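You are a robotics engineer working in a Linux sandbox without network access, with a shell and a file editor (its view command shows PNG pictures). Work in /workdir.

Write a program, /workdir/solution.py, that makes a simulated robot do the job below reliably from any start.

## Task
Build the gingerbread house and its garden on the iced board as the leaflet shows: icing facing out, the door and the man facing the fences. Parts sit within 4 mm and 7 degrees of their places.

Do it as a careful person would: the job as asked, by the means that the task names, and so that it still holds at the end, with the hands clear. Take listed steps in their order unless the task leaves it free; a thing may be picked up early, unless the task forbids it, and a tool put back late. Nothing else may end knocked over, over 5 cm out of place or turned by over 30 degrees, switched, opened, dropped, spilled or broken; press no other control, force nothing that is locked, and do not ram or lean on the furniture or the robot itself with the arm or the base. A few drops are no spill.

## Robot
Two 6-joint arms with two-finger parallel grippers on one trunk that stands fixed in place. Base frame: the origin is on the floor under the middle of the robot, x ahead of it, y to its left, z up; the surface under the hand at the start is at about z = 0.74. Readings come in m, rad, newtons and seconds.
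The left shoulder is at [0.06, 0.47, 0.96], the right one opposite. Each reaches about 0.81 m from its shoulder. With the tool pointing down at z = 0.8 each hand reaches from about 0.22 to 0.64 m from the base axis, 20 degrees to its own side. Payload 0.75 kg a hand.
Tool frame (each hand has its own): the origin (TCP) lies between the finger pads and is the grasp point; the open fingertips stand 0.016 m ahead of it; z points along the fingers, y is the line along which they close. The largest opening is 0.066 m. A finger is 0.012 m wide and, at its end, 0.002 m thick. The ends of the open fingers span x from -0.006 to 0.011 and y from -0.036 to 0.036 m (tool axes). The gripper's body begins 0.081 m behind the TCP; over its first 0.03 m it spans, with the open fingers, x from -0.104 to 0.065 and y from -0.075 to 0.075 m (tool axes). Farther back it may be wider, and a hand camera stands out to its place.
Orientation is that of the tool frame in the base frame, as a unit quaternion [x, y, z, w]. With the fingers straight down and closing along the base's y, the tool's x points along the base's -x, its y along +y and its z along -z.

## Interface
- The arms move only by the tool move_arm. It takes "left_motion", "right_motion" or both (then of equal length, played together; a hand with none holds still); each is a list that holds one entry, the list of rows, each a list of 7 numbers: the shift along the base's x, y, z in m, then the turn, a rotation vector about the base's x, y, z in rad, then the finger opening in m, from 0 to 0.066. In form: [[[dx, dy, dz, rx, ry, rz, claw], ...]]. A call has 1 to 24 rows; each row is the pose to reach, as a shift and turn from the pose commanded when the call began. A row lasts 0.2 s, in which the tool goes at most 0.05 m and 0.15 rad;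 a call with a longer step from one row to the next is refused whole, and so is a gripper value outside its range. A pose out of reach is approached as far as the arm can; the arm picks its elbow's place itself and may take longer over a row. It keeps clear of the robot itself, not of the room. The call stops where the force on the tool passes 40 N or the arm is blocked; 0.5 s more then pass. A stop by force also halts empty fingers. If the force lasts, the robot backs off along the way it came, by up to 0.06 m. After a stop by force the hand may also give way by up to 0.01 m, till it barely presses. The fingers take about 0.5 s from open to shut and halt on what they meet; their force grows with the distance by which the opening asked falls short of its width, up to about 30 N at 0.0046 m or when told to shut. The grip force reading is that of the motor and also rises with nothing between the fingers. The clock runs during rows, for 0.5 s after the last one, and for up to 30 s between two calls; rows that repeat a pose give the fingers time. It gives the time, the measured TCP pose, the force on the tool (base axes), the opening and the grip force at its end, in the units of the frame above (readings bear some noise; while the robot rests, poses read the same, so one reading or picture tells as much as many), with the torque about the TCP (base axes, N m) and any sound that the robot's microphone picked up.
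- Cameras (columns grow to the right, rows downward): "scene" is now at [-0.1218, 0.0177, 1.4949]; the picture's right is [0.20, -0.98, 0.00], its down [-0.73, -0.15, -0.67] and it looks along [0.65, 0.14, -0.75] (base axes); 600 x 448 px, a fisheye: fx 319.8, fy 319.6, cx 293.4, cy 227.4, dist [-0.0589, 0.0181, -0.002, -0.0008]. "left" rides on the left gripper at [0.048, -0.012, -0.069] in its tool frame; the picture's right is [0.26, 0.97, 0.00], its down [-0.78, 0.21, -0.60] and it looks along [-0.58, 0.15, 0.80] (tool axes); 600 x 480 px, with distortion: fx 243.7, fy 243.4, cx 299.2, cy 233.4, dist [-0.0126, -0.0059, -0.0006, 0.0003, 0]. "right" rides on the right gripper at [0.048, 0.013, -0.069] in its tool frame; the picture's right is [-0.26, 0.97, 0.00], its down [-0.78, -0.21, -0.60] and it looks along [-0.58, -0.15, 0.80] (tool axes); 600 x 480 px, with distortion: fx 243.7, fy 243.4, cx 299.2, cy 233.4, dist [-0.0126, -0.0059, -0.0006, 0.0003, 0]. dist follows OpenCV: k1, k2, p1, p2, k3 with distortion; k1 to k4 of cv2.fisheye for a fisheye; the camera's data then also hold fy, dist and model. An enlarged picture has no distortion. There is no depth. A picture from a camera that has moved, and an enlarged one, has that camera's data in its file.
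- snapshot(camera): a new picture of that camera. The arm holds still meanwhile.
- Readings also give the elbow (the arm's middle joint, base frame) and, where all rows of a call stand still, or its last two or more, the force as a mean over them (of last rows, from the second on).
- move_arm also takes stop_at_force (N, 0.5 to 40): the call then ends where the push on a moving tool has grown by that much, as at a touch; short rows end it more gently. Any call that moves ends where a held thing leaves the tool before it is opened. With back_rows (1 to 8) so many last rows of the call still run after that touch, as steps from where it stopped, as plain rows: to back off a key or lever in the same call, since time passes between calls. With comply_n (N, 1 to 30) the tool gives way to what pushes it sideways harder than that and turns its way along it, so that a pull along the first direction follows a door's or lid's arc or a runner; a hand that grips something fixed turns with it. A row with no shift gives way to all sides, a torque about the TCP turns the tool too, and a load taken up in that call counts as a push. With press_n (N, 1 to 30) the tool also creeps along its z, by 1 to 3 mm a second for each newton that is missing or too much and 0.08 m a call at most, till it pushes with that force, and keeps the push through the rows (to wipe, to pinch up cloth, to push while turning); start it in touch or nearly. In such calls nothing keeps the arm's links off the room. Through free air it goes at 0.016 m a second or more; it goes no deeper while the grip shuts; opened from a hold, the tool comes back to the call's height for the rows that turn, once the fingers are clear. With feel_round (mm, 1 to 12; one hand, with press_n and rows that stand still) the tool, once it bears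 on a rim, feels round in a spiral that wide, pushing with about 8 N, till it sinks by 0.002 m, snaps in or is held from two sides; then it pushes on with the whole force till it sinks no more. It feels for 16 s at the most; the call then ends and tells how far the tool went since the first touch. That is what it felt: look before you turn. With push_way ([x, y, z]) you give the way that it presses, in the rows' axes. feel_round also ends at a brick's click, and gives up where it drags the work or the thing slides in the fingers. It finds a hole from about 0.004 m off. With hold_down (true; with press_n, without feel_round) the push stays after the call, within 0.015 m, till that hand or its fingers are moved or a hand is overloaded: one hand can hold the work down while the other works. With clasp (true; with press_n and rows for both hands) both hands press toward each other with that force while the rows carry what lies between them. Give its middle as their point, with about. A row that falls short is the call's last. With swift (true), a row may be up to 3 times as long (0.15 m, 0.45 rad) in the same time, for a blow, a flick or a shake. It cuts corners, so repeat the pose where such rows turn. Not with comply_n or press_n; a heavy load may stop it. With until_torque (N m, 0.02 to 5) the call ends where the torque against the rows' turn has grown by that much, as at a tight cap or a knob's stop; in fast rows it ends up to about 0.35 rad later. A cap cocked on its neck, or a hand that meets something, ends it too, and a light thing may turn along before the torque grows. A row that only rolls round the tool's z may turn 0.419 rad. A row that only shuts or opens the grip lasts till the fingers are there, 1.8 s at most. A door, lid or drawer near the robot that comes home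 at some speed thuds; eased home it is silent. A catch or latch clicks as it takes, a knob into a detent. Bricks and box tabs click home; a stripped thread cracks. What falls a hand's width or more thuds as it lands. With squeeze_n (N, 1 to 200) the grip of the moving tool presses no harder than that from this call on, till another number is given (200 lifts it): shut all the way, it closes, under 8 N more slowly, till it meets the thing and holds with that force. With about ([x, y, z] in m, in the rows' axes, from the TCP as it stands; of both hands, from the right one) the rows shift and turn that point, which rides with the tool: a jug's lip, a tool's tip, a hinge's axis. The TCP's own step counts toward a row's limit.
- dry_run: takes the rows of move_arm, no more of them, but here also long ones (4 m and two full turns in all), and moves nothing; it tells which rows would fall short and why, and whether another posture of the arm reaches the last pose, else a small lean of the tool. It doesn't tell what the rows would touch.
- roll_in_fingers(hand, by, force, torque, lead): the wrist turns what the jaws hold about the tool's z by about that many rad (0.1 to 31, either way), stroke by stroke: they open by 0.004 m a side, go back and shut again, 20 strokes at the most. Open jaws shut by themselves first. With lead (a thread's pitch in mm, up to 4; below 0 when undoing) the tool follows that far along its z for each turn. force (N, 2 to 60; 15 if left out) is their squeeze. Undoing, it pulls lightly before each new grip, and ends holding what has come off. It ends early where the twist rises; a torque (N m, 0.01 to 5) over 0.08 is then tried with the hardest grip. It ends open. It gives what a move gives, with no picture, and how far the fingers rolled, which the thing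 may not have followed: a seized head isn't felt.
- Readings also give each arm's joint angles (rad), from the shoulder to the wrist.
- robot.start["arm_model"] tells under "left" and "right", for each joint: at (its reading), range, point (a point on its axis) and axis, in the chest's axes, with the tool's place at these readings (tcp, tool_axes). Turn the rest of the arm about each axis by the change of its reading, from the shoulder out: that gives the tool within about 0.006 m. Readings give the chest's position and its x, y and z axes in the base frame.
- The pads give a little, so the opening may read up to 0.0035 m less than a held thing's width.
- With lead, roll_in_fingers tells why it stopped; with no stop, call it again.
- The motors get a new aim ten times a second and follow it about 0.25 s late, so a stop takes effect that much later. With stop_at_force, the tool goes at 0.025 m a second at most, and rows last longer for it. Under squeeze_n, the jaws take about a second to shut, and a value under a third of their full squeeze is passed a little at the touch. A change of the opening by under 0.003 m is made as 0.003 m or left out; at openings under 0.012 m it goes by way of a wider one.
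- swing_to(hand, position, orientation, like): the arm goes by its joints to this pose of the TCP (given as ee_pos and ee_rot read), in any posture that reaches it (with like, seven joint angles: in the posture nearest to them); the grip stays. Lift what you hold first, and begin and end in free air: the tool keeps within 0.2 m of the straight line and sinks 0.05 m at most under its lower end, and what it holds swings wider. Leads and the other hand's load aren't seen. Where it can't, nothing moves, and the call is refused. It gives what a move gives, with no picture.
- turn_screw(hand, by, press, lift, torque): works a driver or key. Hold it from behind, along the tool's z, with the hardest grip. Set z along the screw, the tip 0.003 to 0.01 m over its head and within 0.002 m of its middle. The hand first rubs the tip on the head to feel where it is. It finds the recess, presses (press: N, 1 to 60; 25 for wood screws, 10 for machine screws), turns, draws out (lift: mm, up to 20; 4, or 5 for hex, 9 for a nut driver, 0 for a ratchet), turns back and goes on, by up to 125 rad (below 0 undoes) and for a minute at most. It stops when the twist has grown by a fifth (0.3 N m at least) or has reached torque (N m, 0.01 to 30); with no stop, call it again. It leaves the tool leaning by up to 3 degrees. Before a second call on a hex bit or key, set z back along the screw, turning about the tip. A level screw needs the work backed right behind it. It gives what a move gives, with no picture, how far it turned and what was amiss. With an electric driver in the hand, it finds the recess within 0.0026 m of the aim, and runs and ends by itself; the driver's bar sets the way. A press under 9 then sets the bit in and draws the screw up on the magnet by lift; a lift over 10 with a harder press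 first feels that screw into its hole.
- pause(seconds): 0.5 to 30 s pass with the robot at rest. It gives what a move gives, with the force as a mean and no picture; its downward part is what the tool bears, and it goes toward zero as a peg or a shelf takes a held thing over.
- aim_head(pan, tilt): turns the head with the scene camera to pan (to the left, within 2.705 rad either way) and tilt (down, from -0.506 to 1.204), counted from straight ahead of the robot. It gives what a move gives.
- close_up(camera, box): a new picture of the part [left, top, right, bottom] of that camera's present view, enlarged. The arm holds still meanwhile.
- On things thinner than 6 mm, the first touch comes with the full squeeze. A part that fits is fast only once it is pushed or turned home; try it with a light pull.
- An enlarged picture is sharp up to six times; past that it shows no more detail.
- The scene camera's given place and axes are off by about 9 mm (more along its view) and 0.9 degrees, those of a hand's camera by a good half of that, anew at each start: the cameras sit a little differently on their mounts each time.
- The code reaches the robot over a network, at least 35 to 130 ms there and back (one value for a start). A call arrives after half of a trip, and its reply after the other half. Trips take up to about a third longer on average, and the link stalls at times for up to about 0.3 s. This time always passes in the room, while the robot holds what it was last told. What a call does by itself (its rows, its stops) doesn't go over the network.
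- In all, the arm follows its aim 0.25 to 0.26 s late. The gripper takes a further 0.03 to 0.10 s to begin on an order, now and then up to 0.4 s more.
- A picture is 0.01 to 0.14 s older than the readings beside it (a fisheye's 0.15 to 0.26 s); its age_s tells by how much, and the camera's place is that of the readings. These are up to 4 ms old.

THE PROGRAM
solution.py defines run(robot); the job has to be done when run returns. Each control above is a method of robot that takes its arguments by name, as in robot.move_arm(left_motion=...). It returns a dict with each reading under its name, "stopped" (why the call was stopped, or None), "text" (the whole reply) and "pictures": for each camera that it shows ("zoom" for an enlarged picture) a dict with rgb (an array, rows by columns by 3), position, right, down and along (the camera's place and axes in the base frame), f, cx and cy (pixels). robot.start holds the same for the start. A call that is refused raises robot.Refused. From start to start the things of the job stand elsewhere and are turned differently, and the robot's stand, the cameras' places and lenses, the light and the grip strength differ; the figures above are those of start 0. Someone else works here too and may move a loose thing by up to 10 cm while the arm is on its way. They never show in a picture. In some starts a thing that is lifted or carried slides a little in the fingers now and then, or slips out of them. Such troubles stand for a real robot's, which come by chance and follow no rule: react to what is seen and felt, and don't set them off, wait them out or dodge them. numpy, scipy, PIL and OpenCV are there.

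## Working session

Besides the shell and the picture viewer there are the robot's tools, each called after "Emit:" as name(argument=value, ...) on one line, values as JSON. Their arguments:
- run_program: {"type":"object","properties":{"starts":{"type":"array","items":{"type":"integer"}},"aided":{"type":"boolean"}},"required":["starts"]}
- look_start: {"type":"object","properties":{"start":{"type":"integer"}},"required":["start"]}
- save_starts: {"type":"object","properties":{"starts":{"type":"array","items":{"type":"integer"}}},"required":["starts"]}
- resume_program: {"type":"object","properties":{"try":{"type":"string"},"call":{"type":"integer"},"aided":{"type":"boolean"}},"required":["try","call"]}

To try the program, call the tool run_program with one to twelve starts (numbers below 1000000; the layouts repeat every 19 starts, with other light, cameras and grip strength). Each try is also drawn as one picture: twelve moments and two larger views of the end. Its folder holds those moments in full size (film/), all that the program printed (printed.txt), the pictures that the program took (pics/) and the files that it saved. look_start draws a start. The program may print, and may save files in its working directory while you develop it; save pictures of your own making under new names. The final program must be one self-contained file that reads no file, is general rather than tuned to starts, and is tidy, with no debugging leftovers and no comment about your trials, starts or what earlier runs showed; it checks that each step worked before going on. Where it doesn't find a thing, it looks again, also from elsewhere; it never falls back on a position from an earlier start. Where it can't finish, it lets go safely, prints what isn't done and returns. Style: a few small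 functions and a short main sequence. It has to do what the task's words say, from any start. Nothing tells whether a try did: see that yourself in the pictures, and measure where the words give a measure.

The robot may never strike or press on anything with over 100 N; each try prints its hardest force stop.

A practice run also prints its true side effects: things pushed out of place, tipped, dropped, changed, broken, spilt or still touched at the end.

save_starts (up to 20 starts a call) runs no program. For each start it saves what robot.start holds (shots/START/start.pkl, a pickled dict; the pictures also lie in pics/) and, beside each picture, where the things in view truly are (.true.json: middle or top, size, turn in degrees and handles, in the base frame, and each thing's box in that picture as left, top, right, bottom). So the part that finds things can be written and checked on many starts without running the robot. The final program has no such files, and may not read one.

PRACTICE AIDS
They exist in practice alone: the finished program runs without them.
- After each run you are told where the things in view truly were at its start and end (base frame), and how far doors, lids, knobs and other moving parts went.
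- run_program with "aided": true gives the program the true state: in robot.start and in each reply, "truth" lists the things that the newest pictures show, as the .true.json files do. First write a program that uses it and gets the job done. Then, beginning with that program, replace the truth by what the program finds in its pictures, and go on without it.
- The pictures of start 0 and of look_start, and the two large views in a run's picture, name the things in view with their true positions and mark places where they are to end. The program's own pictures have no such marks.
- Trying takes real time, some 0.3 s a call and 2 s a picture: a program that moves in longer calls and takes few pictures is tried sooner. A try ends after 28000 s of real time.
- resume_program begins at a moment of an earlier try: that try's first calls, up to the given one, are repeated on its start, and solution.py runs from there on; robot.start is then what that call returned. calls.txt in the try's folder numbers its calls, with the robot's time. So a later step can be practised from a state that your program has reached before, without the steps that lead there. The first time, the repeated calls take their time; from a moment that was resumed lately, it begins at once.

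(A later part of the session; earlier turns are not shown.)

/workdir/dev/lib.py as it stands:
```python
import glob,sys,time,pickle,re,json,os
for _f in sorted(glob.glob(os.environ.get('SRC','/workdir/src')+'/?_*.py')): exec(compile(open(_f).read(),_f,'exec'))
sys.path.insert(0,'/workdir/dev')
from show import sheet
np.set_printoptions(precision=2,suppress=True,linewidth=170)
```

Emit:
run_program(starts=[217,219,220,221,224,225,227,218,209,211,216,210], aided=false)

```text
start 217: the program ran to its end; ended at 858 s after 455 calls; force stops 0; side effects: none; picture: runs/025_start217/film.png
truly, at the start (base frame, m): iced board middle [0.392, 0.028, 0.756], turned -90.0 degrees; gingerbread door gable middle [0.453, 0.266, 0.812], turned -95.0 degrees; gingerbread window gable middle [0.524, 0.259, 0.812], turned -95.0 degrees; gingerbread side wall middle [0.315, 0.279, 0.783], turned -95.0 degrees; gingerbread side wall middle [0.384, 0.272, 0.783], turned -95.0 degrees; gingerbread roof middle [0.338, 0.443, 0.754], turned -121.0 degrees; gingerbread roof middle [0.5, 0.518, 0.754], turned 13.0 degrees; biscuit tree middle [0.485, -0.212, 0.793], turned -84.0 degrees; biscuit tree middle [0.493, -0.296, 0.793], turned -84.0 degrees; gingerbread man middle [0.404, -0.262, 0.786], turned -84.0 degrees; wafer fence middle [0.315, -0.229, 0.772], turned -84.0 degrees; wafer fence middle [0.324, -0.313, 0.772], turned -84.0 degrees; red lollipop middle [0.525, -0.063, 0.752], turned 28.0 degrees; yellow lollipop middle [0.211, -0.173, 0.748], turned -180.0 degrees; candy stick middle [0.43, -0.418, 0.758], turned -128.0 degrees; wall stand middle [0.419, 0.269, 0.751], turned -95.0 degrees
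truly, at the end (base frame, m): iced board middle [0.392, 0.028, 0.756], turned -90.0 degrees; gingerbread door gable middle [0.379, 0.028, 0.814], turned -90.0 degrees; gingerbread window gable middle [0.473, 0.029, 0.814], turned 90.0 degrees; gingerbread side wall middle [0.428, -0.022, 0.785], turned 0.0 degrees; gingerbread side wall middle [0.426, 0.08, 0.785], turned 180.0 degrees; gingerbread roof middle [0.426, 0.073, 0.85], turned -90.0 degrees; gingerbread roof middle [0.31, 0.027, 0.779], turned 1.0 degrees; biscuit tree middle [0.485, -0.212, 0.793], turned -84.0 degrees; biscuit tree middle [0.493, -0.296, 0.793], turned -84.0 degrees; gingerbread man middle [0.404, -0.262, 0.786], turned -84.0 degrees; wafer fence middle [0.315, -0.229, 0.772], turned -84.0 degrees; wafer fence middle [0.324, -0.313, 0.772], turned -84.0 degrees; red lollipop middle [0.525, -0.063, 0.752], turned 28.0 degrees; yellow lollipop middle [0.211, -0.173, 0.748], turned -180.0 degrees; candy stick middle [0.43, -0.418, 0.758], turned -128.0 degrees; trimmings stand middle [0.404, -0.262, 0.754], turned -84.0 degrees
the roof doesn't go in
the left arm can't reach
no way for the left arm
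no way for the left arm
no way for the left arm
no way for the left arm
no way for the left arm
Not done: roof, candy stick, tree, tree, red lollipop, yellow lollipop, man, fence, fence

start 219: the program ran to its end; ended at 1389 s after 797 calls; force stops 0; side effects: none; picture: runs/025_start219/film.png
truly, at the start (base frame, m): iced board middle [0.462, -0.113, 0.756], turned -90.0 degrees; gingerbread door gable middle [0.51, 0.156, 0.812], turned -96.0 degrees; gingerbread window gable middle [0.58, 0.149, 0.812], turned -96.0 degrees; gingerbread side wall middle [0.371, 0.17, 0.783], turned -96.0 degrees; gingerbread side wall middle [0.441, 0.163, 0.783], turned -96.0 degrees; gingerbread roof middle [0.396, 0.316, 0.754], turned -90.0 degrees; gingerbread roof middle [0.677, 0.358, 0.754], turned -106.0 degrees; biscuit tree middle [0.58, -0.384, 0.793], turned -97.0 degrees; biscuit tree middle [0.57, -0.467, 0.793], turned -97.0 degrees; gingerbread man middle [0.491, -0.415, 0.786], turned -97.0 degrees; wafer fence middle [0.411, -0.364, 0.772], turned -97.0 degrees; wafer fence middle [0.401, -0.447, 0.772], turned -97.0 degrees; red lollipop middle [0.33, -0.262, 0.748], turned 178.0 degrees; yellow lollipop middle [0.491, -0.71, 0.748], turned 20.0 degrees; candy stick middle [0.469, -0.559, 0.758], turned -102.0 degrees; wall stand middle [0.476, 0.16, 0.751], turned -96.0 degrees
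truly, at the end (base frame, m): iced board middle [0.462, -0.113, 0.756], turned -90.0 degrees; gingerbread door gable middle [0.451, -0.114, 0.814], turned -90.0 degrees; gingerbread window gable middle [0.544, -0.114, 0.814], turned 90.0 degrees; gingerbread side wall middle [0.498, -0.163, 0.785], turned 0.0 degrees; gingerbread side wall middle [0.498, -0.062, 0.785], turned 180.0 degrees; gingerbread roof middle [0.498, -0.158, 0.85], turned 90.0 degrees; gingerbread roof middle [0.498, -0.069, 0.85], turned -90.0 degrees; biscuit tree middle [0.523, 0.002, 0.795], turned -91.0 degrees; biscuit tree middle [0.523, -0.228, 0.795], turned -90.0 degrees; gingerbread man middle [0.404, -0.113, 0.788], turned -90.0 degrees; wafer fence middle [0.369, -0.063, 0.774], turned -89.0 degrees; wafer fence middle [0.37, -0.163, 0.774], turned 90.0 degrees; red lollipop middle [0.423, -0.001, 0.791], turned -165.0 degrees; yellow lollipop middle [0.423, -0.225, 0.791], turned 164.0 degrees; candy stick middle [0.499, -0.114, 0.881], turned 90.0 degrees; candy rest middle [0.468, -0.56, 0.748], turned -102.0 degrees
the roof isn't where it should be
the roof goes askew
All parts are in their places.

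start 220: the program ran to its end; ended at 1418 s after 794 calls; force stops 0; side effects: none; picture: runs/025_start220/film.png
truly, at the start (base frame, m): iced board middle [0.462, 0.028, 0.756], turned -90.0 degrees; gingerbread door gable middle [0.511, 0.292, 0.812], turned -85.0 degrees; gingerbread window gable middle [0.582, 0.298, 0.812], turned -85.0 degrees; gingerbread side wall middle [0.373, 0.279, 0.783], turned -85.0 degrees; gingerbread side wall middle [0.442, 0.285, 0.783], turned -85.0 degrees; gingerbread roof middle [0.382, 0.547, 0.754], turned -52.0 degrees; gingerbread roof middle [0.616, 0.484, 0.754], turned 158.0 degrees; biscuit tree middle [0.566, -0.201, 0.793], turned -84.0 degrees; biscuit tree middle [0.575, -0.285, 0.793], turned -84.0 degrees; gingerbread man middle [0.486, -0.252, 0.786], turned -84.0 degrees; wafer fence middle [0.397, -0.219, 0.772], turned -84.0 degrees; wafer fence middle [0.406, -0.303, 0.772], turned -84.0 degrees; red lollipop middle [0.666, -0.092, 0.748], turned -7.0 degrees; yellow lollipop middle [0.638, -0.365, 0.752], turned 140.0 degrees; candy stick middle [0.366, -0.396, 0.758], turned -100.0 degrees; wall stand middle [0.477, 0.289, 0.751], turned -85.0 degrees
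truly, at the end (base frame, m): iced board middle [0.462, 0.028, 0.756], turned -90.0 degrees; gingerbread door gable middle [0.451, 0.028, 0.814], turned -90.0 degrees; gingerbread window gable middle [0.544, 0.028, 0.814], turned 90.0 degrees; gingerbread side wall middle [0.498, -0.023, 0.785], turned 0.0 degrees; gingerbread side wall middle [0.499, 0.079, 0.785], turned 180.0 degrees; gingerbread roof middle [0.498, 0.073, 0.85], turned -90.0 degrees; gingerbread roof middle [0.497, -0.017, 0.85], turned -90.0 degrees; biscuit tree middle [0.522, 0.143, 0.795], turned -90.0 degrees; biscuit tree middle [0.523, -0.086, 0.795], turned -90.0 degrees; gingerbread man middle [0.405, 0.029, 0.788], turned -90.0 degrees; wafer fence middle [0.369, 0.079, 0.774], turned -90.0 degrees; wafer fence middle [0.369, -0.021, 0.774], turned 90.0 degrees; red lollipop middle [0.422, 0.139, 0.791], turned 140.0 degrees; yellow lollipop middle [0.424, -0.083, 0.791], turned -166.0 degrees; candy stick middle [0.498, 0.028, 0.881], turned -90.0 degrees; candy rest middle [0.367, -0.395, 0.748], turned -100.0 degrees
the roof goes askew
All parts are in their places.

start 221: the program ran to its end; ended at 1485 s after 801 calls; force stops 0; side effects: none; picture: runs/025_start221/film.png
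truly, at the start (base frame, m): iced board middle [0.392, -0.113, 0.756], turned -90.0 degrees; gingerbread door gable middle [0.448, 0.139, 0.812], turned -88.0 degrees; gingerbread window gable middle [0.518, 0.142, 0.812], turned -88.0 degrees; gingerbread side wall middle [0.309, 0.133, 0.783], turned -88.0 degrees; gingerbread side wall middle [0.379, 0.136, 0.783], turned -88.0 degrees; gingerbread roof middle [0.353, 0.386, 0.754], turned -47.0 degrees; gingerbread roof middle [0.599, 0.341, 0.754], turned -126.0 degrees; biscuit tree middle [0.482, -0.343, 0.793], turned -90.0 degrees; biscuit tree middle [0.482, -0.427, 0.793], turned -90.0 degrees; gingerbread man middle [0.397, -0.385, 0.786], turned -90.0 degrees; wafer fence middle [0.312, -0.343, 0.772], turned -90.0 degrees; wafer fence middle [0.312, -0.427, 0.772], turned -90.0 degrees; red lollipop middle [0.518, -0.166, 0.748], turned -175.0 degrees; yellow lollipop middle [0.519, -0.367, 0.753], turned -137.0 degrees; candy stick middle [0.426, -0.572, 0.758], turned -116.0 degrees; wall stand middle [0.414, 0.138, 0.751], turned -88.0 degrees
truly, at the end (base frame, m): iced board middle [0.392, -0.113, 0.756], turned -90.0 degrees; gingerbread door gable middle [0.38, -0.113, 0.814], turned -90.0 degrees; gingerbread window gable middle [0.473, -0.113, 0.814], turned 90.0 degrees; gingerbread side wall middle [0.427, -0.164, 0.785], turned 1.0 degrees; gingerbread side wall middle [0.427, -0.061, 0.785], turned -180.0 degrees; gingerbread roof middle [0.427, -0.068, 0.85], turned -90.0 degrees; gingerbread roof middle [0.428, -0.158, 0.85], turned 90.0 degrees; biscuit tree middle [0.452, 0.003, 0.795], turned -90.0 degrees; biscuit tree middle [0.452, -0.227, 0.795], turned -90.0 degrees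; gingerbread man middle [0.334, -0.113, 0.788], turned -90.0 degrees; wafer fence middle [0.297, -0.063, 0.774], turned -90.0 degrees; wafer fence middle [0.298, -0.162, 0.774], turned 90.0 degrees; red lollipop middle [0.353, 0.0, 0.791], turned -42.0 degrees; yellow lollipop middle [0.352, -0.225, 0.791], turned -45.0 degrees; candy stick middle [0.427, -0.113, 0.881], turned 90.0 degrees; candy rest middle [0.425, -0.574, 0.748], turned -116.0 degrees
All parts are in their places.

start 224: the program ran to its end; ended at 744 s after 308 calls; force stops 0; side effects: none; picture: runs/025_start224/film.png
truly, at the start (base frame, m): iced board middle [0.427, -0.078, 0.756], turned -90.0 degrees; gingerbread door gable middle [0.466, 0.172, 0.812], turned -90.0 degrees; gingerbread window gable middle [0.537, 0.172, 0.812], turned -90.0 degrees; gingerbread side wall middle [0.327, 0.172, 0.783], turned -90.0 degrees; gingerbread side wall middle [0.397, 0.172, 0.783], turned -90.0 degrees; gingerbread roof middle [0.347, 0.32, 0.754], turned -90.0 degrees; gingerbread roof middle [0.681, 0.361, 0.754], turned 69.0 degrees; biscuit tree middle [0.59, -0.367, 0.793], turned -105.0 degrees; biscuit tree middle [0.568, -0.448, 0.793], turned -105.0 degrees; gingerbread man middle [0.497, -0.385, 0.786], turned -105.0 degrees; wafer fence middle [0.426, -0.323, 0.772], turned -105.0 degrees; wafer fence middle [0.404, -0.404, 0.772], turned -105.0 degrees; red lollipop middle [0.731, -0.502, 0.748], turned 22.0 degrees; yellow lollipop middle [0.38, -0.685, 0.752], turned 27.0 degrees; candy stick middle [0.433, -0.516, 0.758], turned -100.0 degrees; trimmings stand middle [0.497, -0.385, 0.754], turned -105.0 degrees
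truly, at the end (base frame, m): iced board middle [0.427, -0.078, 0.756], turned -90.0 degrees; gingerbread door gable middle [0.415, -0.078, 0.814], turned -90.0 degrees; gingerbread window gable middle [0.597, 0.035, 0.75], turned 107.0 degrees; gingerbread side wall middle [0.327, 0.172, 0.783], turned -90.0 degrees; gingerbread side wall middle [0.462, -0.027, 0.785], turned -180.0 degrees; gingerbread roof middle [0.347, 0.32, 0.754], turned -90.0 degrees; gingerbread roof middle [0.681, 0.361, 0.754], turned 69.0 degrees; biscuit tree middle [0.59, -0.367, 0.793], turned -105.0 degrees; biscuit tree middle [0.568, -0.448, 0.793], turned -105.0 degrees; gingerbread man middle [0.497, -0.385, 0.786], turned -105.0 degrees; wafer fence middle [0.426, -0.323, 0.772], turned -105.0 degrees; wafer fence middle [0.404, -0.404, 0.772], turned -105.0 degrees; yellow lollipop middle [0.38, -0.685, 0.752], turned 27.0 degrees; candy stick middle [0.433, -0.516, 0.758], turned -100.0 degrees; candy rest middle [0.433, -0.516, 0.748], turned -100.0 degrees
the right arm stopped: stopped in row 4 (right hand): the held thing left the tool; the commanded pose is now the measured one
no grip gets the window gable to its place
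no grip gets the window gable to its place
no grip gets the window gable to its place
no grip gets the window gable to its place
no grip gets the window gable to its place
no grip gets the window gable to its place
the window gable doesn't get to its place
Not done: window gable, side wall, roof, roof, candy stick, tree, tree, red lollipop, yellow lollipop, man, fence, fence

start 225: the program ran to its end; ended at 1296 s after 728 calls; force stops 0; side effects: none; picture: runs/025_start225/film.png
truly, at the start (base frame, m): iced board middle [0.392, 0.028, 0.756], turned -90.0 degrees; gingerbread door gable middle [0.444, 0.283, 0.812], turned -96.0 degrees; gingerbread window gable middle [0.515, 0.276, 0.812], turned -96.0 degrees; gingerbread side wall middle [0.306, 0.297, 0.783], turned -96.0 degrees; gingerbread side wall middle [0.376, 0.29, 0.783], turned -96.0 degrees; gingerbread roof middle [0.32, 0.533, 0.754], turned -97.0 degrees; gingerbread roof middle [0.595, 0.447, 0.754], turned 119.0 degrees; biscuit tree middle [0.473, -0.227, 0.793], turned -92.0 degrees; biscuit tree middle [0.471, -0.311, 0.793], turned -92.0 degrees; gingerbread man middle [0.387, -0.266, 0.786], turned -92.0 degrees; wafer fence middle [0.303, -0.222, 0.772], turned -92.0 degrees; wafer fence middle [0.301, -0.306, 0.772], turned -92.0 degrees; red lollipop middle [0.588, -0.157, 0.748], turned 156.0 degrees; yellow lollipop middle [0.704, -0.339, 0.748], turned 65.0 degrees; candy stick middle [0.386, -0.415, 0.758], turned -103.0 degrees; wall stand middle [0.41, 0.286, 0.751], turned -96.0 degrees
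truly, at the end (base frame, m): iced board middle [0.392, 0.028, 0.756], turned -90.0 degrees; gingerbread door gable middle [0.38, 0.028, 0.814], turned -90.0 degrees; gingerbread window gable middle [0.473, 0.028, 0.814], turned 90.0 degrees; gingerbread side wall middle [0.426, -0.022, 0.785], turned 0.0 degrees; gingerbread side wall middle [0.426, 0.079, 0.785], turned -180.0 degrees; gingerbread roof middle [0.428, 0.073, 0.85], turned -90.0 degrees; gingerbread roof middle [0.427, -0.017, 0.85], turned 90.0 degrees; biscuit tree middle [0.452, 0.143, 0.795], turned -90.0 degrees; biscuit tree middle [0.452, -0.086, 0.795], turned -90.0 degrees; gingerbread man middle [0.334, 0.028, 0.788], turned -90.0 degrees; wafer fence middle [0.298, 0.079, 0.774], turned 90.0 degrees; wafer fence middle [0.298, -0.022, 0.775], turned 90.0 degrees; red lollipop middle [0.35, 0.139, 0.791], turned -44.0 degrees; yellow lollipop middle [0.352, -0.082, 0.791], turned -45.0 degrees; candy stick middle [0.428, 0.028, 0.881], turned -90.0 degrees; candy rest middle [0.386, -0.414, 0.748], turned -103.0 degrees
the roof goes askew
All parts are in their places.

start 227: the program ran to its end; ended at 1294 s after 741 calls; force stops 0; side effects: none; picture: runs/025_start227/film.png
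truly, at the start (base frame, m): iced board middle [0.392, 0.028, 0.756], turned -90.0 degrees; gingerbread door gable middle [0.455, 0.287, 0.812], turned -89.0 degrees; gingerbread window gable middle [0.526, 0.289, 0.812], turned -89.0 degrees; gingerbread side wall middle [0.316, 0.284, 0.783], turned -89.0 degrees; gingerbread side wall middle [0.386, 0.286, 0.783], turned -89.0 degrees; gingerbread roof middle [0.307, 0.508, 0.754], turned 115.0 degrees; gingerbread roof middle [0.555, 0.554, 0.754], turned 172.0 degrees; biscuit tree middle [0.484, -0.204, 0.793], turned -88.0 degrees; biscuit tree middle [0.487, -0.288, 0.793], turned -88.0 degrees; gingerbread man middle [0.4, -0.248, 0.786], turned -88.0 degrees; wafer fence middle [0.314, -0.209, 0.772], turned -88.0 degrees; wafer fence middle [0.317, -0.293, 0.772], turned -88.0 degrees; red lollipop middle [0.285, -0.368, 0.748], turned 127.0 degrees; yellow lollipop middle [0.62, -0.427, 0.748], turned 81.0 degrees; candy stick middle [0.552, -0.375, 0.758], turned -82.0 degrees; wall stand middle [0.421, 0.286, 0.751], turned -89.0 degrees
truly, at the end (base frame, m): iced board middle [0.392, 0.028, 0.756], turned -90.0 degrees; gingerbread door gable middle [0.38, 0.028, 0.814], turned -90.0 degrees; gingerbread window gable middle [0.473, 0.028, 0.814], turned 90.0 degrees; gingerbread side wall middle [0.428, -0.022, 0.785], turned 0.0 degrees; gingerbread side wall middle [0.428, 0.079, 0.785], turned -180.0 degrees; gingerbread roof middle [0.428, -0.017, 0.85], turned -90.0 degrees; gingerbread roof middle [0.427, 0.073, 0.85], turned 90.0 degrees; biscuit tree middle [0.452, 0.143, 0.795], turned -90.0 degrees; biscuit tree middle [0.452, -0.086, 0.795], turned -90.0 degrees; gingerbread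 man middle [0.334, 0.029, 0.788], turned -90.0 degrees; wafer fence middle [0.298, 0.078, 0.774], turned 90.0 degrees; wafer fence middle [0.297, -0.022, 0.774], turned 90.0 degrees; red lollipop middle [0.351, 0.142, 0.791], turned 49.0 degrees; yellow lollipop middle [0.353, -0.084, 0.791], turned 45.0 degrees; candy stick middle [0.426, 0.028, 0.881], turned -90.0 degrees
the roof isn't where it should be
All parts are in their places.

start 218: the program ran to its end; ended at 1774 s after 985 calls; force stops 0; side effects: none; picture: runs/025_start218/film.png
truly, at the start (base frame, m): iced board middle [0.533, -0.042, 0.756], turned -90.0 degrees; gingerbread door gable middle [0.579, 0.215, 0.812], turned -100.0 degrees; gingerbread window gable middle [0.649, 0.203, 0.812], turned -100.0 degrees; gingerbread side wall middle [0.442, 0.238, 0.783], turned -100.0 degrees; gingerbread side wall middle [0.511, 0.226, 0.783], turned -100.0 degrees; gingerbread roof middle [0.418, 0.406, 0.754], turned -31.0 degrees; gingerbread roof middle [0.771, 0.365, 0.754], turned -11.0 degrees; biscuit tree middle [0.651, -0.302, 0.793], turned -101.0 degrees; biscuit tree middle [0.635, -0.385, 0.793], turned -101.0 degrees; gingerbread man middle [0.56, -0.327, 0.786], turned -101.0 degrees; wafer fence middle [0.484, -0.27, 0.772], turned -101.0 degrees; wafer fence middle [0.468, -0.353, 0.772], turned -101.0 degrees; red lollipop middle [0.436, -0.395, 0.754], turned 41.0 degrees; yellow lollipop middle [0.483, -0.219, 0.748], turned -86.0 degrees; candy stick middle [0.42, -0.474, 0.758], turned -56.0 degrees; wall stand middle [0.545, 0.22, 0.751], turned -100.0 degrees
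truly, at the end (base frame, m): iced board middle [0.533, -0.042, 0.756], turned -90.0 degrees; gingerbread door gable middle [0.521, -0.042, 0.814], turned -90.0 degrees; gingerbread window gable middle [0.615, -0.043, 0.814], turned 90.0 degrees; gingerbread side wall middle [0.568, -0.094, 0.785], turned 0.0 degrees; gingerbread side wall middle [0.568, 0.008, 0.785], turned 180.0 degrees; gingerbread roof middle [0.568, 0.002, 0.85], turned 90.0 degrees; gingerbread roof middle [0.568, -0.087, 0.85], turned -90.0 degrees; biscuit tree middle [0.594, 0.072, 0.795], turned -90.0 degrees; biscuit tree middle [0.594, -0.157, 0.795], turned -90.0 degrees; gingerbread man middle [0.475, -0.042, 0.788], turned -90.0 degrees; wafer fence middle [0.44, 0.008, 0.774], turned -90.0 degrees; wafer fence middle [0.439, -0.092, 0.774], turned 89.0 degrees; red lollipop middle [0.493, 0.07, 0.791], turned -120.0 degrees; yellow lollipop middle [0.495, -0.155, 0.791], turned -102.0 degrees; candy stick middle [0.568, -0.042, 0.881], turned 90.0 degrees; candy rest middle [0.42, -0.474, 0.748], turned -55.0 degrees
the tree isn't where it should be
All parts are in their places.

start 209: the program ran to its end; ended at 1414 s after 825 calls; force stops 0; side effects: none; picture: runs/025_start209/film.png
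truly, at the start (base frame, m): iced board middle [0.498, -0.078, 0.756], turned -90.0 degrees; gingerbread door gable middle [0.552, 0.199, 0.812], turned -85.0 degrees; gingerbread window gable middle [0.623, 0.206, 0.812], turned -85.0 degrees; gingerbread side wall middle [0.413, 0.187, 0.783], turned -85.0 degrees; gingerbread side wall middle [0.483, 0.193, 0.783], turned -85.0 degrees; gingerbread roof middle [0.405, 0.412, 0.754], turned -114.0 degrees; gingerbread roof middle [0.749, 0.36, 0.754], turned 51.0 degrees; biscuit tree middle [0.625, -0.343, 0.793], turned -98.0 degrees; biscuit tree middle [0.613, -0.426, 0.793], turned -98.0 degrees; gingerbread man middle [0.535, -0.372, 0.786], turned -98.0 degrees; wafer fence middle [0.457, -0.319, 0.772], turned -98.0 degrees; wafer fence middle [0.445, -0.402, 0.772], turned -98.0 degrees; yellow lollipop middle [0.498, -0.486, 0.748], turned 122.0 degrees; candy stick middle [0.57, -0.519, 0.758], turned -94.0 degrees; wall stand middle [0.518, 0.196, 0.751], turned -85.0 degrees; candy rest middle [0.57, -0.519, 0.748], turned -94.0 degrees
truly, at the end (base frame, m): iced board middle [0.497, -0.078, 0.756], turned -90.0 degrees; gingerbread door gable middle [0.485, -0.078, 0.814], turned -90.0 degrees; gingerbread window gable middle [0.578, -0.078, 0.814], turned 90.0 degrees; gingerbread side wall middle [0.532, -0.129, 0.785], turned 0.0 degrees; gingerbread side wall middle [0.532, -0.027, 0.785], turned 180.0 degrees; gingerbread roof middle [0.532, -0.033, 0.85], turned 90.0 degrees; gingerbread roof middle [0.533, -0.123, 0.85], turned 90.0 degrees; biscuit tree middle [0.558, 0.037, 0.795], turned -90.0 degrees; biscuit tree middle [0.558, -0.193, 0.795], turned -90.0 degrees; gingerbread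 man middle [0.439, -0.077, 0.788], turned -91.0 degrees; wafer fence middle [0.403, -0.028, 0.774], turned -90.0 degrees; wafer fence middle [0.404, -0.127, 0.774], turned 90.0 degrees; red lollipop middle [0.459, 0.035, 0.791], turned -148.0 degrees; yellow lollipop middle [0.457, -0.192, 0.791], turned -142.0 degrees; candy stick middle [0.534, -0.078, 0.881], turned -90.0 degrees
the roof goes askew
All parts are in their places.

start 211: the program ran to its end; ended at 1404 s after 797 calls; force stops 0; side effects: none; picture: runs/025_start211/film.png
truly, at the start (base frame, m): iced board middle [0.427, -0.148, 0.756], turned -90.0 degrees; gingerbread door gable middle [0.486, 0.11, 0.812], turned -92.0 degrees; gingerbread window gable middle [0.557, 0.108, 0.812], turned -92.0 degrees; gingerbread side wall middle [0.347, 0.114, 0.783], turned -92.0 degrees; gingerbread side wall middle [0.417, 0.112, 0.783], turned -92.0 degrees; gingerbread roof middle [0.352, 0.342, 0.754], turned -90.0 degrees; gingerbread roof middle [0.715, 0.247, 0.754], turned 126.0 degrees; biscuit tree middle [0.517, -0.378, 0.793], turned -90.0 degrees; biscuit tree middle [0.517, -0.462, 0.793], turned -90.0 degrees; gingerbread man middle [0.432, -0.42, 0.786], turned -90.0 degrees; wafer fence middle [0.347, -0.378, 0.772], turned -90.0 degrees; wafer fence middle [0.347, -0.462, 0.772], turned -90.0 degrees; red lollipop middle [0.313, -0.67, 0.748], turned 20.0 degrees; yellow lollipop middle [0.575, -0.637, 0.748], turned -22.0 degrees; candy stick middle [0.366, -0.591, 0.758], turned -91.0 degrees; wall stand middle [0.452, 0.111, 0.751], turned -92.0 degrees
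truly, at the end (base frame, m): iced board middle [0.427, -0.148, 0.756], turned -90.0 degrees; gingerbread door gable middle [0.416, -0.148, 0.814], turned -90.0 degrees; gingerbread window gable middle [0.509, -0.148, 0.814], turned 90.0 degrees; gingerbread side wall middle [0.463, -0.2, 0.785], turned 0.0 degrees; gingerbread side wall middle [0.463, -0.098, 0.785], turned -180.0 degrees; gingerbread roof middle [0.463, -0.103, 0.85], turned 90.0 degrees; gingerbread roof middle [0.463, -0.193, 0.85], turned 90.0 degrees; biscuit tree middle [0.488, -0.033, 0.795], turned -90.0 degrees; biscuit tree middle [0.487, -0.263, 0.795], turned -90.0 degrees; gingerbread man middle [0.369, -0.149, 0.788], turned -91.0 degrees; wafer fence middle [0.334, -0.098, 0.774], turned -90.0 degrees; wafer fence middle [0.334, -0.198, 0.774], turned 90.0 degrees; red lollipop middle [0.387, -0.038, 0.791], turned -121.0 degrees; yellow lollipop middle [0.389, -0.261, 0.791], turned -59.0 degrees; candy stick middle [0.461, -0.148, 0.881], turned 90.0 degrees; candy rest middle [0.366, -0.59, 0.748], turned -91.0 degrees
something holds the right hand back
All parts are in their places.

start 216: the program ran to its end; ended at 4560 s after 1871 calls; force stops 0; side effects: gb lolly1 on the floor; picture: runs/025_start216/film.png
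truly, at the start (base frame, m): iced board middle [0.498, -0.007, 0.756], turned -90.0 degrees; gingerbread door gable middle [0.537, 0.243, 0.812], turned -90.0 degrees; gingerbread window gable middle [0.608, 0.243, 0.812], turned -90.0 degrees; gingerbread side wall middle [0.398, 0.243, 0.783], turned -90.0 degrees; gingerbread side wall middle [0.468, 0.243, 0.783], turned -90.0 degrees; gingerbread roof middle [0.426, 0.435, 0.754], turned -95.0 degrees; gingerbread roof middle [0.756, 0.422, 0.754], turned 176.0 degrees; biscuit tree middle [0.637, -0.257, 0.793], turned -87.0 degrees; biscuit tree middle [0.64, -0.341, 0.793], turned -87.0 degrees; gingerbread man middle [0.553, -0.303, 0.786], turned -87.0 degrees; wafer fence middle [0.467, -0.265, 0.772], turned -87.0 degrees; wafer fence middle [0.47, -0.348, 0.772], turned -87.0 degrees; red lollipop middle [0.349, -0.207, 0.748], turned 16.0 degrees; yellow lollipop middle [0.497, -0.449, 0.759], turned 125.0 degrees; candy stick middle [0.564, -0.447, 0.758], turned -103.0 degrees; wall stand middle [0.503, 0.243, 0.751], turned -90.0 degrees
truly, at the end (base frame, m): iced board middle [0.498, -0.007, 0.756], turned -90.0 degrees; gingerbread door gable middle [0.486, -0.007, 0.814], turned -90.0 degrees; gingerbread window gable middle [0.579, -0.007, 0.814], turned 90.0 degrees; gingerbread side wall middle [0.533, -0.057, 0.785], turned 0.0 degrees; gingerbread side wall middle [0.533, 0.044, 0.785], turned -180.0 degrees; gingerbread roof middle [0.532, -0.052, 0.85], turned 90.0 degrees; gingerbread roof middle [0.533, 0.038, 0.85], turned 90.0 degrees; biscuit tree middle [0.557, 0.108, 0.795], turned -91.0 degrees; biscuit tree middle [0.558, -0.122, 0.795], turned -90.0 degrees; gingerbread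 man middle [0.553, -0.303, 0.786], turned -87.0 degrees; wafer fence middle [0.467, -0.265, 0.772], turned -87.0 degrees; wafer fence middle [0.47, -0.349, 0.772], turned -87.0 degrees; red lollipop middle [0.457, 0.106, 0.791], turned 165.0 degrees; candy stick middle [0.532, -0.007, 0.881], turned 90.0 degrees
the yellow lollipop isn't where it should be
can't find the yellow lollipop
can't find the yellow lollipop
can't find the yellow lollipop
can't find the yellow lollipop
can't find the yellow lollipop
can't find the yellow lollipop
the yellow lollipop doesn't get to its place
Not done: yellow lollipop, man, fence, fence

start 210: the program ran to its end; ended at 1329 s after 769 calls; force stops 0; side effects: none; picture: runs/025_start210/film.png
truly, at the start (base frame, m): iced board middle [0.462, -0.042, 0.756], turned -90.0 degrees; gingerbread door gable middle [0.51, 0.22, 0.812], turned -94.0 degrees; gingerbread window gable middle [0.58, 0.214, 0.812], turned -94.0 degrees; gingerbread side wall middle [0.371, 0.23, 0.783], turned -94.0 degrees; gingerbread side wall middle [0.441, 0.225, 0.783], turned -94.0 degrees; gingerbread roof middle [0.382, 0.356, 0.754], turned -90.0 degrees; gingerbread roof middle [0.675, 0.342, 0.754], turned 69.0 degrees; biscuit tree middle [0.548, -0.275, 0.793], turned -87.0 degrees; biscuit tree middle [0.553, -0.359, 0.793], turned -87.0 degrees; gingerbread man middle [0.466, -0.322, 0.786], turned -87.0 degrees; wafer fence middle [0.379, -0.284, 0.772], turned -87.0 degrees; wafer fence middle [0.383, -0.368, 0.772], turned -87.0 degrees; red lollipop middle [0.606, -0.315, 0.748], turned 12.0 degrees; yellow lollipop middle [0.57, -0.458, 0.748], turned 170.0 degrees; candy stick middle [0.339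, -0.486, 0.758], turned -57.0 degrees; trimmings stand middle [0.466, -0.322, 0.754], turned -87.0 degrees
truly, at the end (base frame, m): iced board middle [0.463, -0.042, 0.756], turned -90.0 degrees; gingerbread door gable middle [0.451, -0.043, 0.814], turned -90.0 degrees; gingerbread window gable middle [0.544, -0.042, 0.814], turned 90.0 degrees; gingerbread side wall middle [0.497, -0.093, 0.785], turned 0.0 degrees; gingerbread side wall middle [0.497, 0.009, 0.785], turned -180.0 degrees; gingerbread roof middle [0.499, -0.087, 0.85], turned 90.0 degrees; gingerbread roof middle [0.499, 0.002, 0.85], turned 90.0 degrees; biscuit tree middle [0.523, 0.072, 0.795], turned -90.0 degrees; biscuit tree middle [0.522, -0.157, 0.795], turned -90.0 degrees; gingerbread man middle [0.405, -0.042, 0.788], turned -90.0 degrees; wafer fence middle [0.369, 0.008, 0.774], turned -91.0 degrees; wafer fence middle [0.369, -0.092, 0.775], turned 90.0 degrees; red lollipop middle [0.424, 0.071, 0.791], turned 94.0 degrees; yellow lollipop middle [0.423, -0.153, 0.791], turned 29.0 degrees; candy stick middle [0.498, -0.042, 0.881], turned 90.0 degrees; candy rest middle [0.339, -0.487, 0.748], turned -56.0 degrees
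the side wall goes askew
All parts are in their places.
```

```bash
cd /workdir/runs; ls 025_start217 025_start217/film; ls 025_start217/pics | wc -l; head -5 025_start217/calls.txt; tail -60 025_start217/calls.txt | cut -c1-200; for s in 217 219 220 221 224 225 227 218 209 211 216 210; do echo $s $(stat -c %y 025_start$s/printed.txt | cut -c12-19) $(stat -c %y 025_start$s/pics/$(ls 025_start$s/pics | head -1) | cut -c12-19); done
```

```text
025_start217:
calls.txt
film
film.png
pics
printed.txt
solution.py

025_start217/film:
00_0s.png
01_24s.png
02_77s.png
03_104s.png
04_137s.png
05_213s.png
06_267s.png
07_372s.png
08_467s.png
09_577s.png
10_791s.png
11_858s.png
462
1 3.9 s move_arm
2 8.5 s move_arm
3 9.7 s aim_head
4 9.8 s snapshot
5 9.9 s close_up
396 751.0 s close_up
397 753.2 s move_arm
398 755.2 s move_arm
399 756.0 s move_arm
400 760.2 s move_arm
401 761.2 s move_arm
402 761.3 s close_up
403 762.2 s close_up
404 766.9 s move_arm
405 768.9 s move_arm
406 769.0 s close_up
407 771.2 s close_up
408 771.8 s close_up
409 773.6 s move_arm
410 775.4 s move_arm
411 775.5 s close_up
412 776.8 s close_up
413 777.2 s close_up
414 779.7 s move_arm
415 779.8 s close_up
416 781.2 s close_up
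417 781.9 s close_up
418 784.2 s move_arm
419 784.3 s close_up
420 785.5 s close_up
421 786.1 s close_up
422 788.9 s move_arm
423 789.0 s close_up
424 790.4 s close_up
425 791.3 s close_up
426 794.2 s move_arm
427 795.0 s move_arm
428 799.0 s move_arm
429 806.0 s move_arm
430 808.6 s move_arm
431 810.0 s move_arm
432 810.1 s close_up
433 810.5 s close_up
434 816.8 s move_arm
435 818.8 s move_arm
436 818.9 s close_up
437 820.2 s close_up
438 820.6 s close_up
439 822.5 s move_arm
440 823.6 s move_arm
441 824.9 s move_arm
442 826.2 s move_arm
443 826.3 s close_up
444 827.5 s close_up
445 827.7 s close_up
446 829.7 s move_arm
447 829.8 s close_up
448 830.8 s close_up
449 831.0 s close_up
450 832.8 s move_arm
451 834.7 s move_arm
452 836.3 s move_arm
453 836.4 s close_up
454 849.6 s move_arm
455 857.9 s move_arm
217 10:22:59 00:00:00
219 10:59:52 00:00:00
220 10:59:28 00:00:00
221 11:01:41 00:00:00
224 10:13:50 00:00:00
225 10:52:06 00:00:00
227 10:53:59 00:00:00
218 11:22:10 00:00:00
209 11:01:18 00:00:00
211 10:56:36 00:00:00
216 13:21:46 00:00:00
210 10:56:51 00:00:00
```

View /workdir/runs/025_start217/film.png

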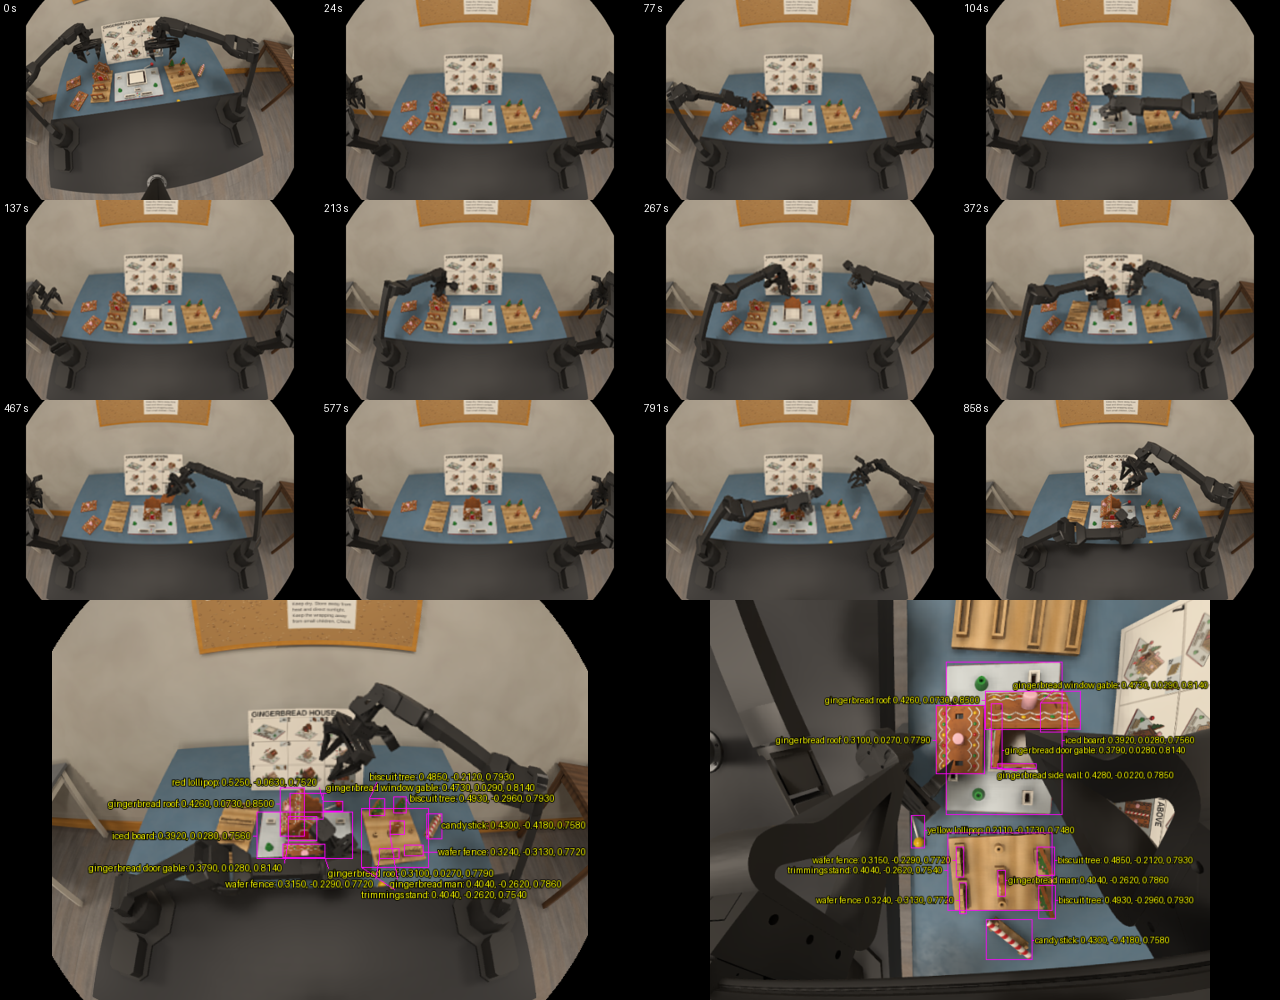

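View /workdir/runs/025_start224/film.png

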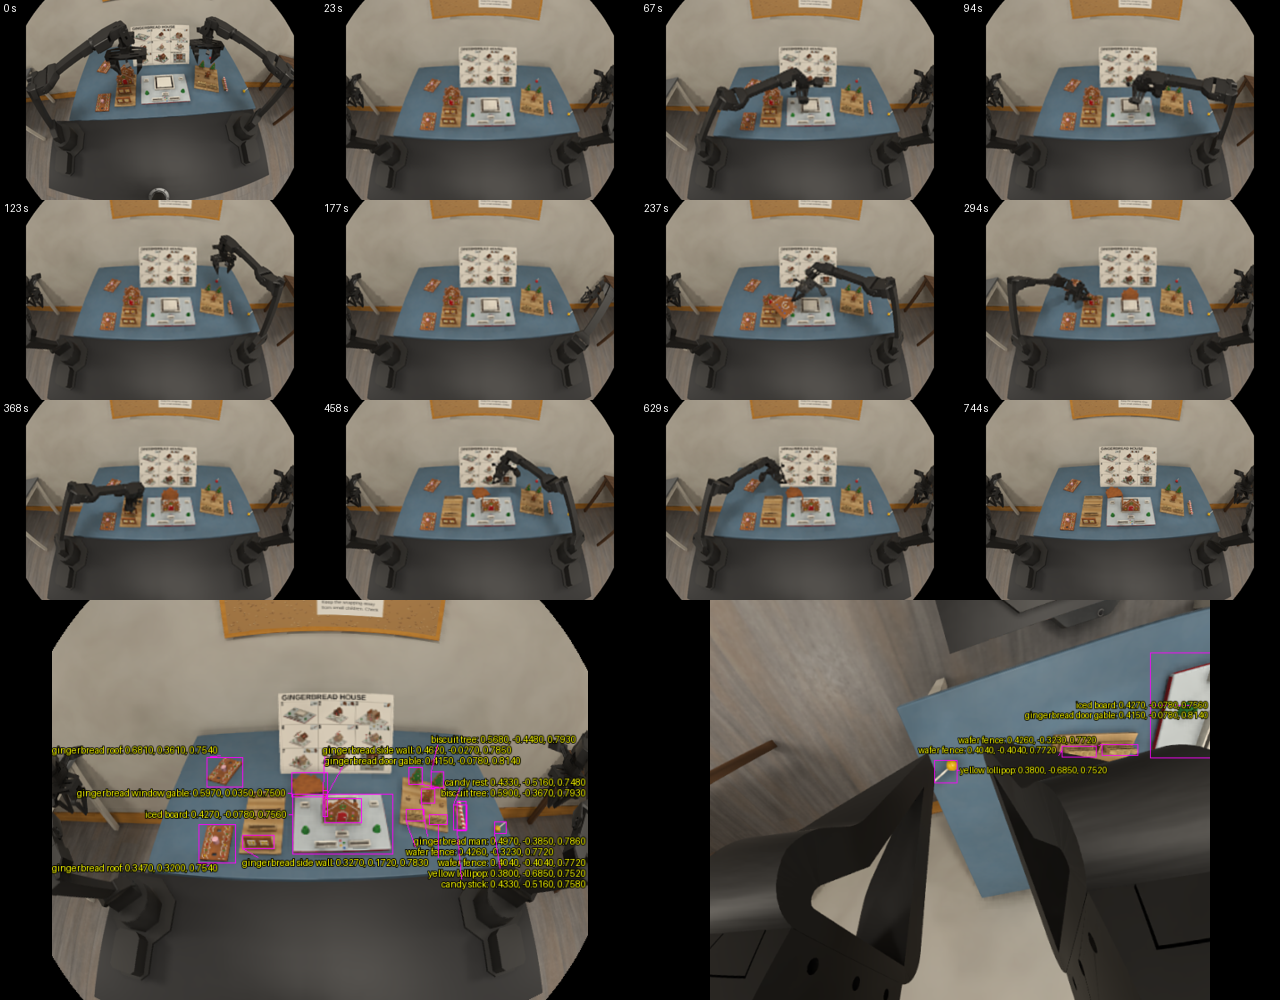

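View /workdir/runs/025_start216/film.png

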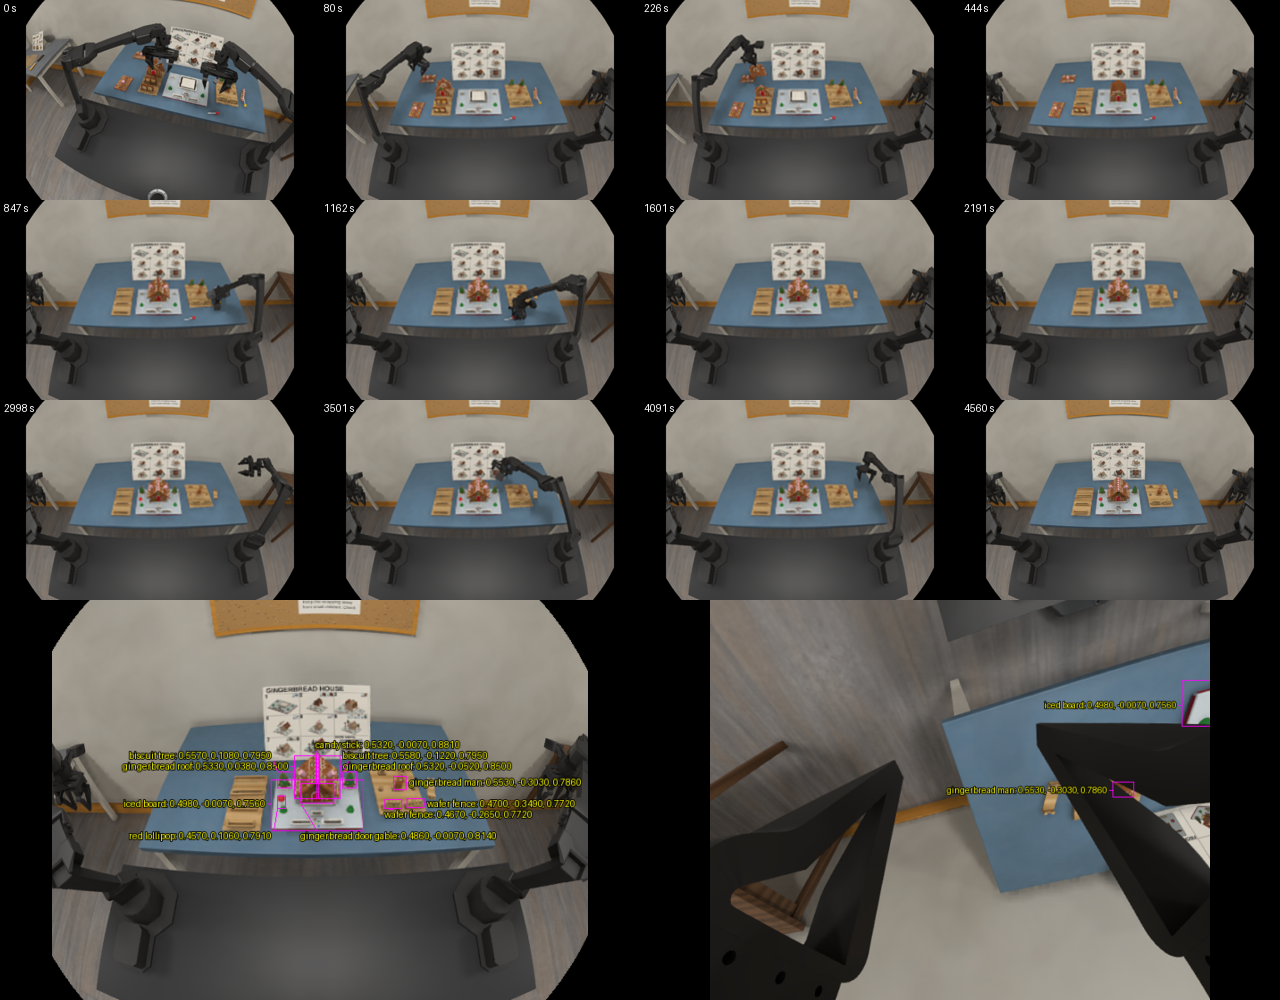

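```bash
cd /workdir/runs; ls 025_start217/pics | tail -12; cat 025_start217/pics/$(ls 025_start217/pics | grep json | tail -1); echo; cat /workdir/dev/t42.py; sed -n 1,14p /workdir/dev/ana.py
```

```text
491_zoom.json
491_zoom.png
492_zoom.json
492_zoom.png
494_zoom.json
494_zoom.png
495_zoom.json
495_zoom.png
496_zoom.json
496_zoom.png
501_zoom.json
501_zoom.png
{"position": [0.2288, -0.0699, 0.8489], "right": [-0.8019, 0.5588, -0.2113], "down": [-0.1078, 0.2126, 0.9712], "along": [0.5876, 0.8016, -0.1103], "f": 301.2, "cx": 311.1, "cy": 299.6, "age_s": 0.036}
# contact sheet of raw pictures by call number: RUN:START COLS SCALE n n n (or lo-hi)
import sys
__name__='x'; exec(open('/workdir/dev/ana.py').read())
G=load(sys.argv[1]); pics={c[0]:c[2].get('camera') for c in G['calls'] if c[3].get('pictures')}; ns=[]
for a in sys.argv[4:]:
    lo,hi=(map(int,a.split('-')) if '-' in a else (int(a),int(a))); ns+=[n for n in pics if lo<=n<=hi]
sheet([np.ascontiguousarray(image(G,n)) for n in ns],'/workdir/pics/m.png',int(sys.argv[2]),float(sys.argv[3]),['%d %s'%(n,pics[n]) for n in ns])
exec(open('/workdir/dev/lib.py').read()); exec(open('/workdir/dev/keep.py').read())
def rundir(r):
    if os.path.isdir('/workdir/runs/'+r): return '/workdir/runs/'+r
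    a,b=r.split(':'); return '/workdir/runs/%03d_start%s'%(int(a),b)
def load(r):
    G=pickle.load(open(rundir(r)+'/log.pkl','rb')); G['dir']=rundir(r); return G
def image(G,n):
    if 'files' not in G:
        fs=sorted((f for f in glob.glob(G['dir']+'/pics/*.png') if not os.path.basename(f).startswith('000')),key=lambda f:int(os.path.basename(f).split('_')[0]))
        ns=[c[0] for c in G['calls'] if c[3].get('pictures')]
        if len(ns)!=len(fs): print('picture count',len(ns),len(fs))
        G['files']=dict(zip(ns[::-1],fs[::-1]))
    return cv2.imread(G['files'][n])[...,::-1]
def restore(G,m):
```

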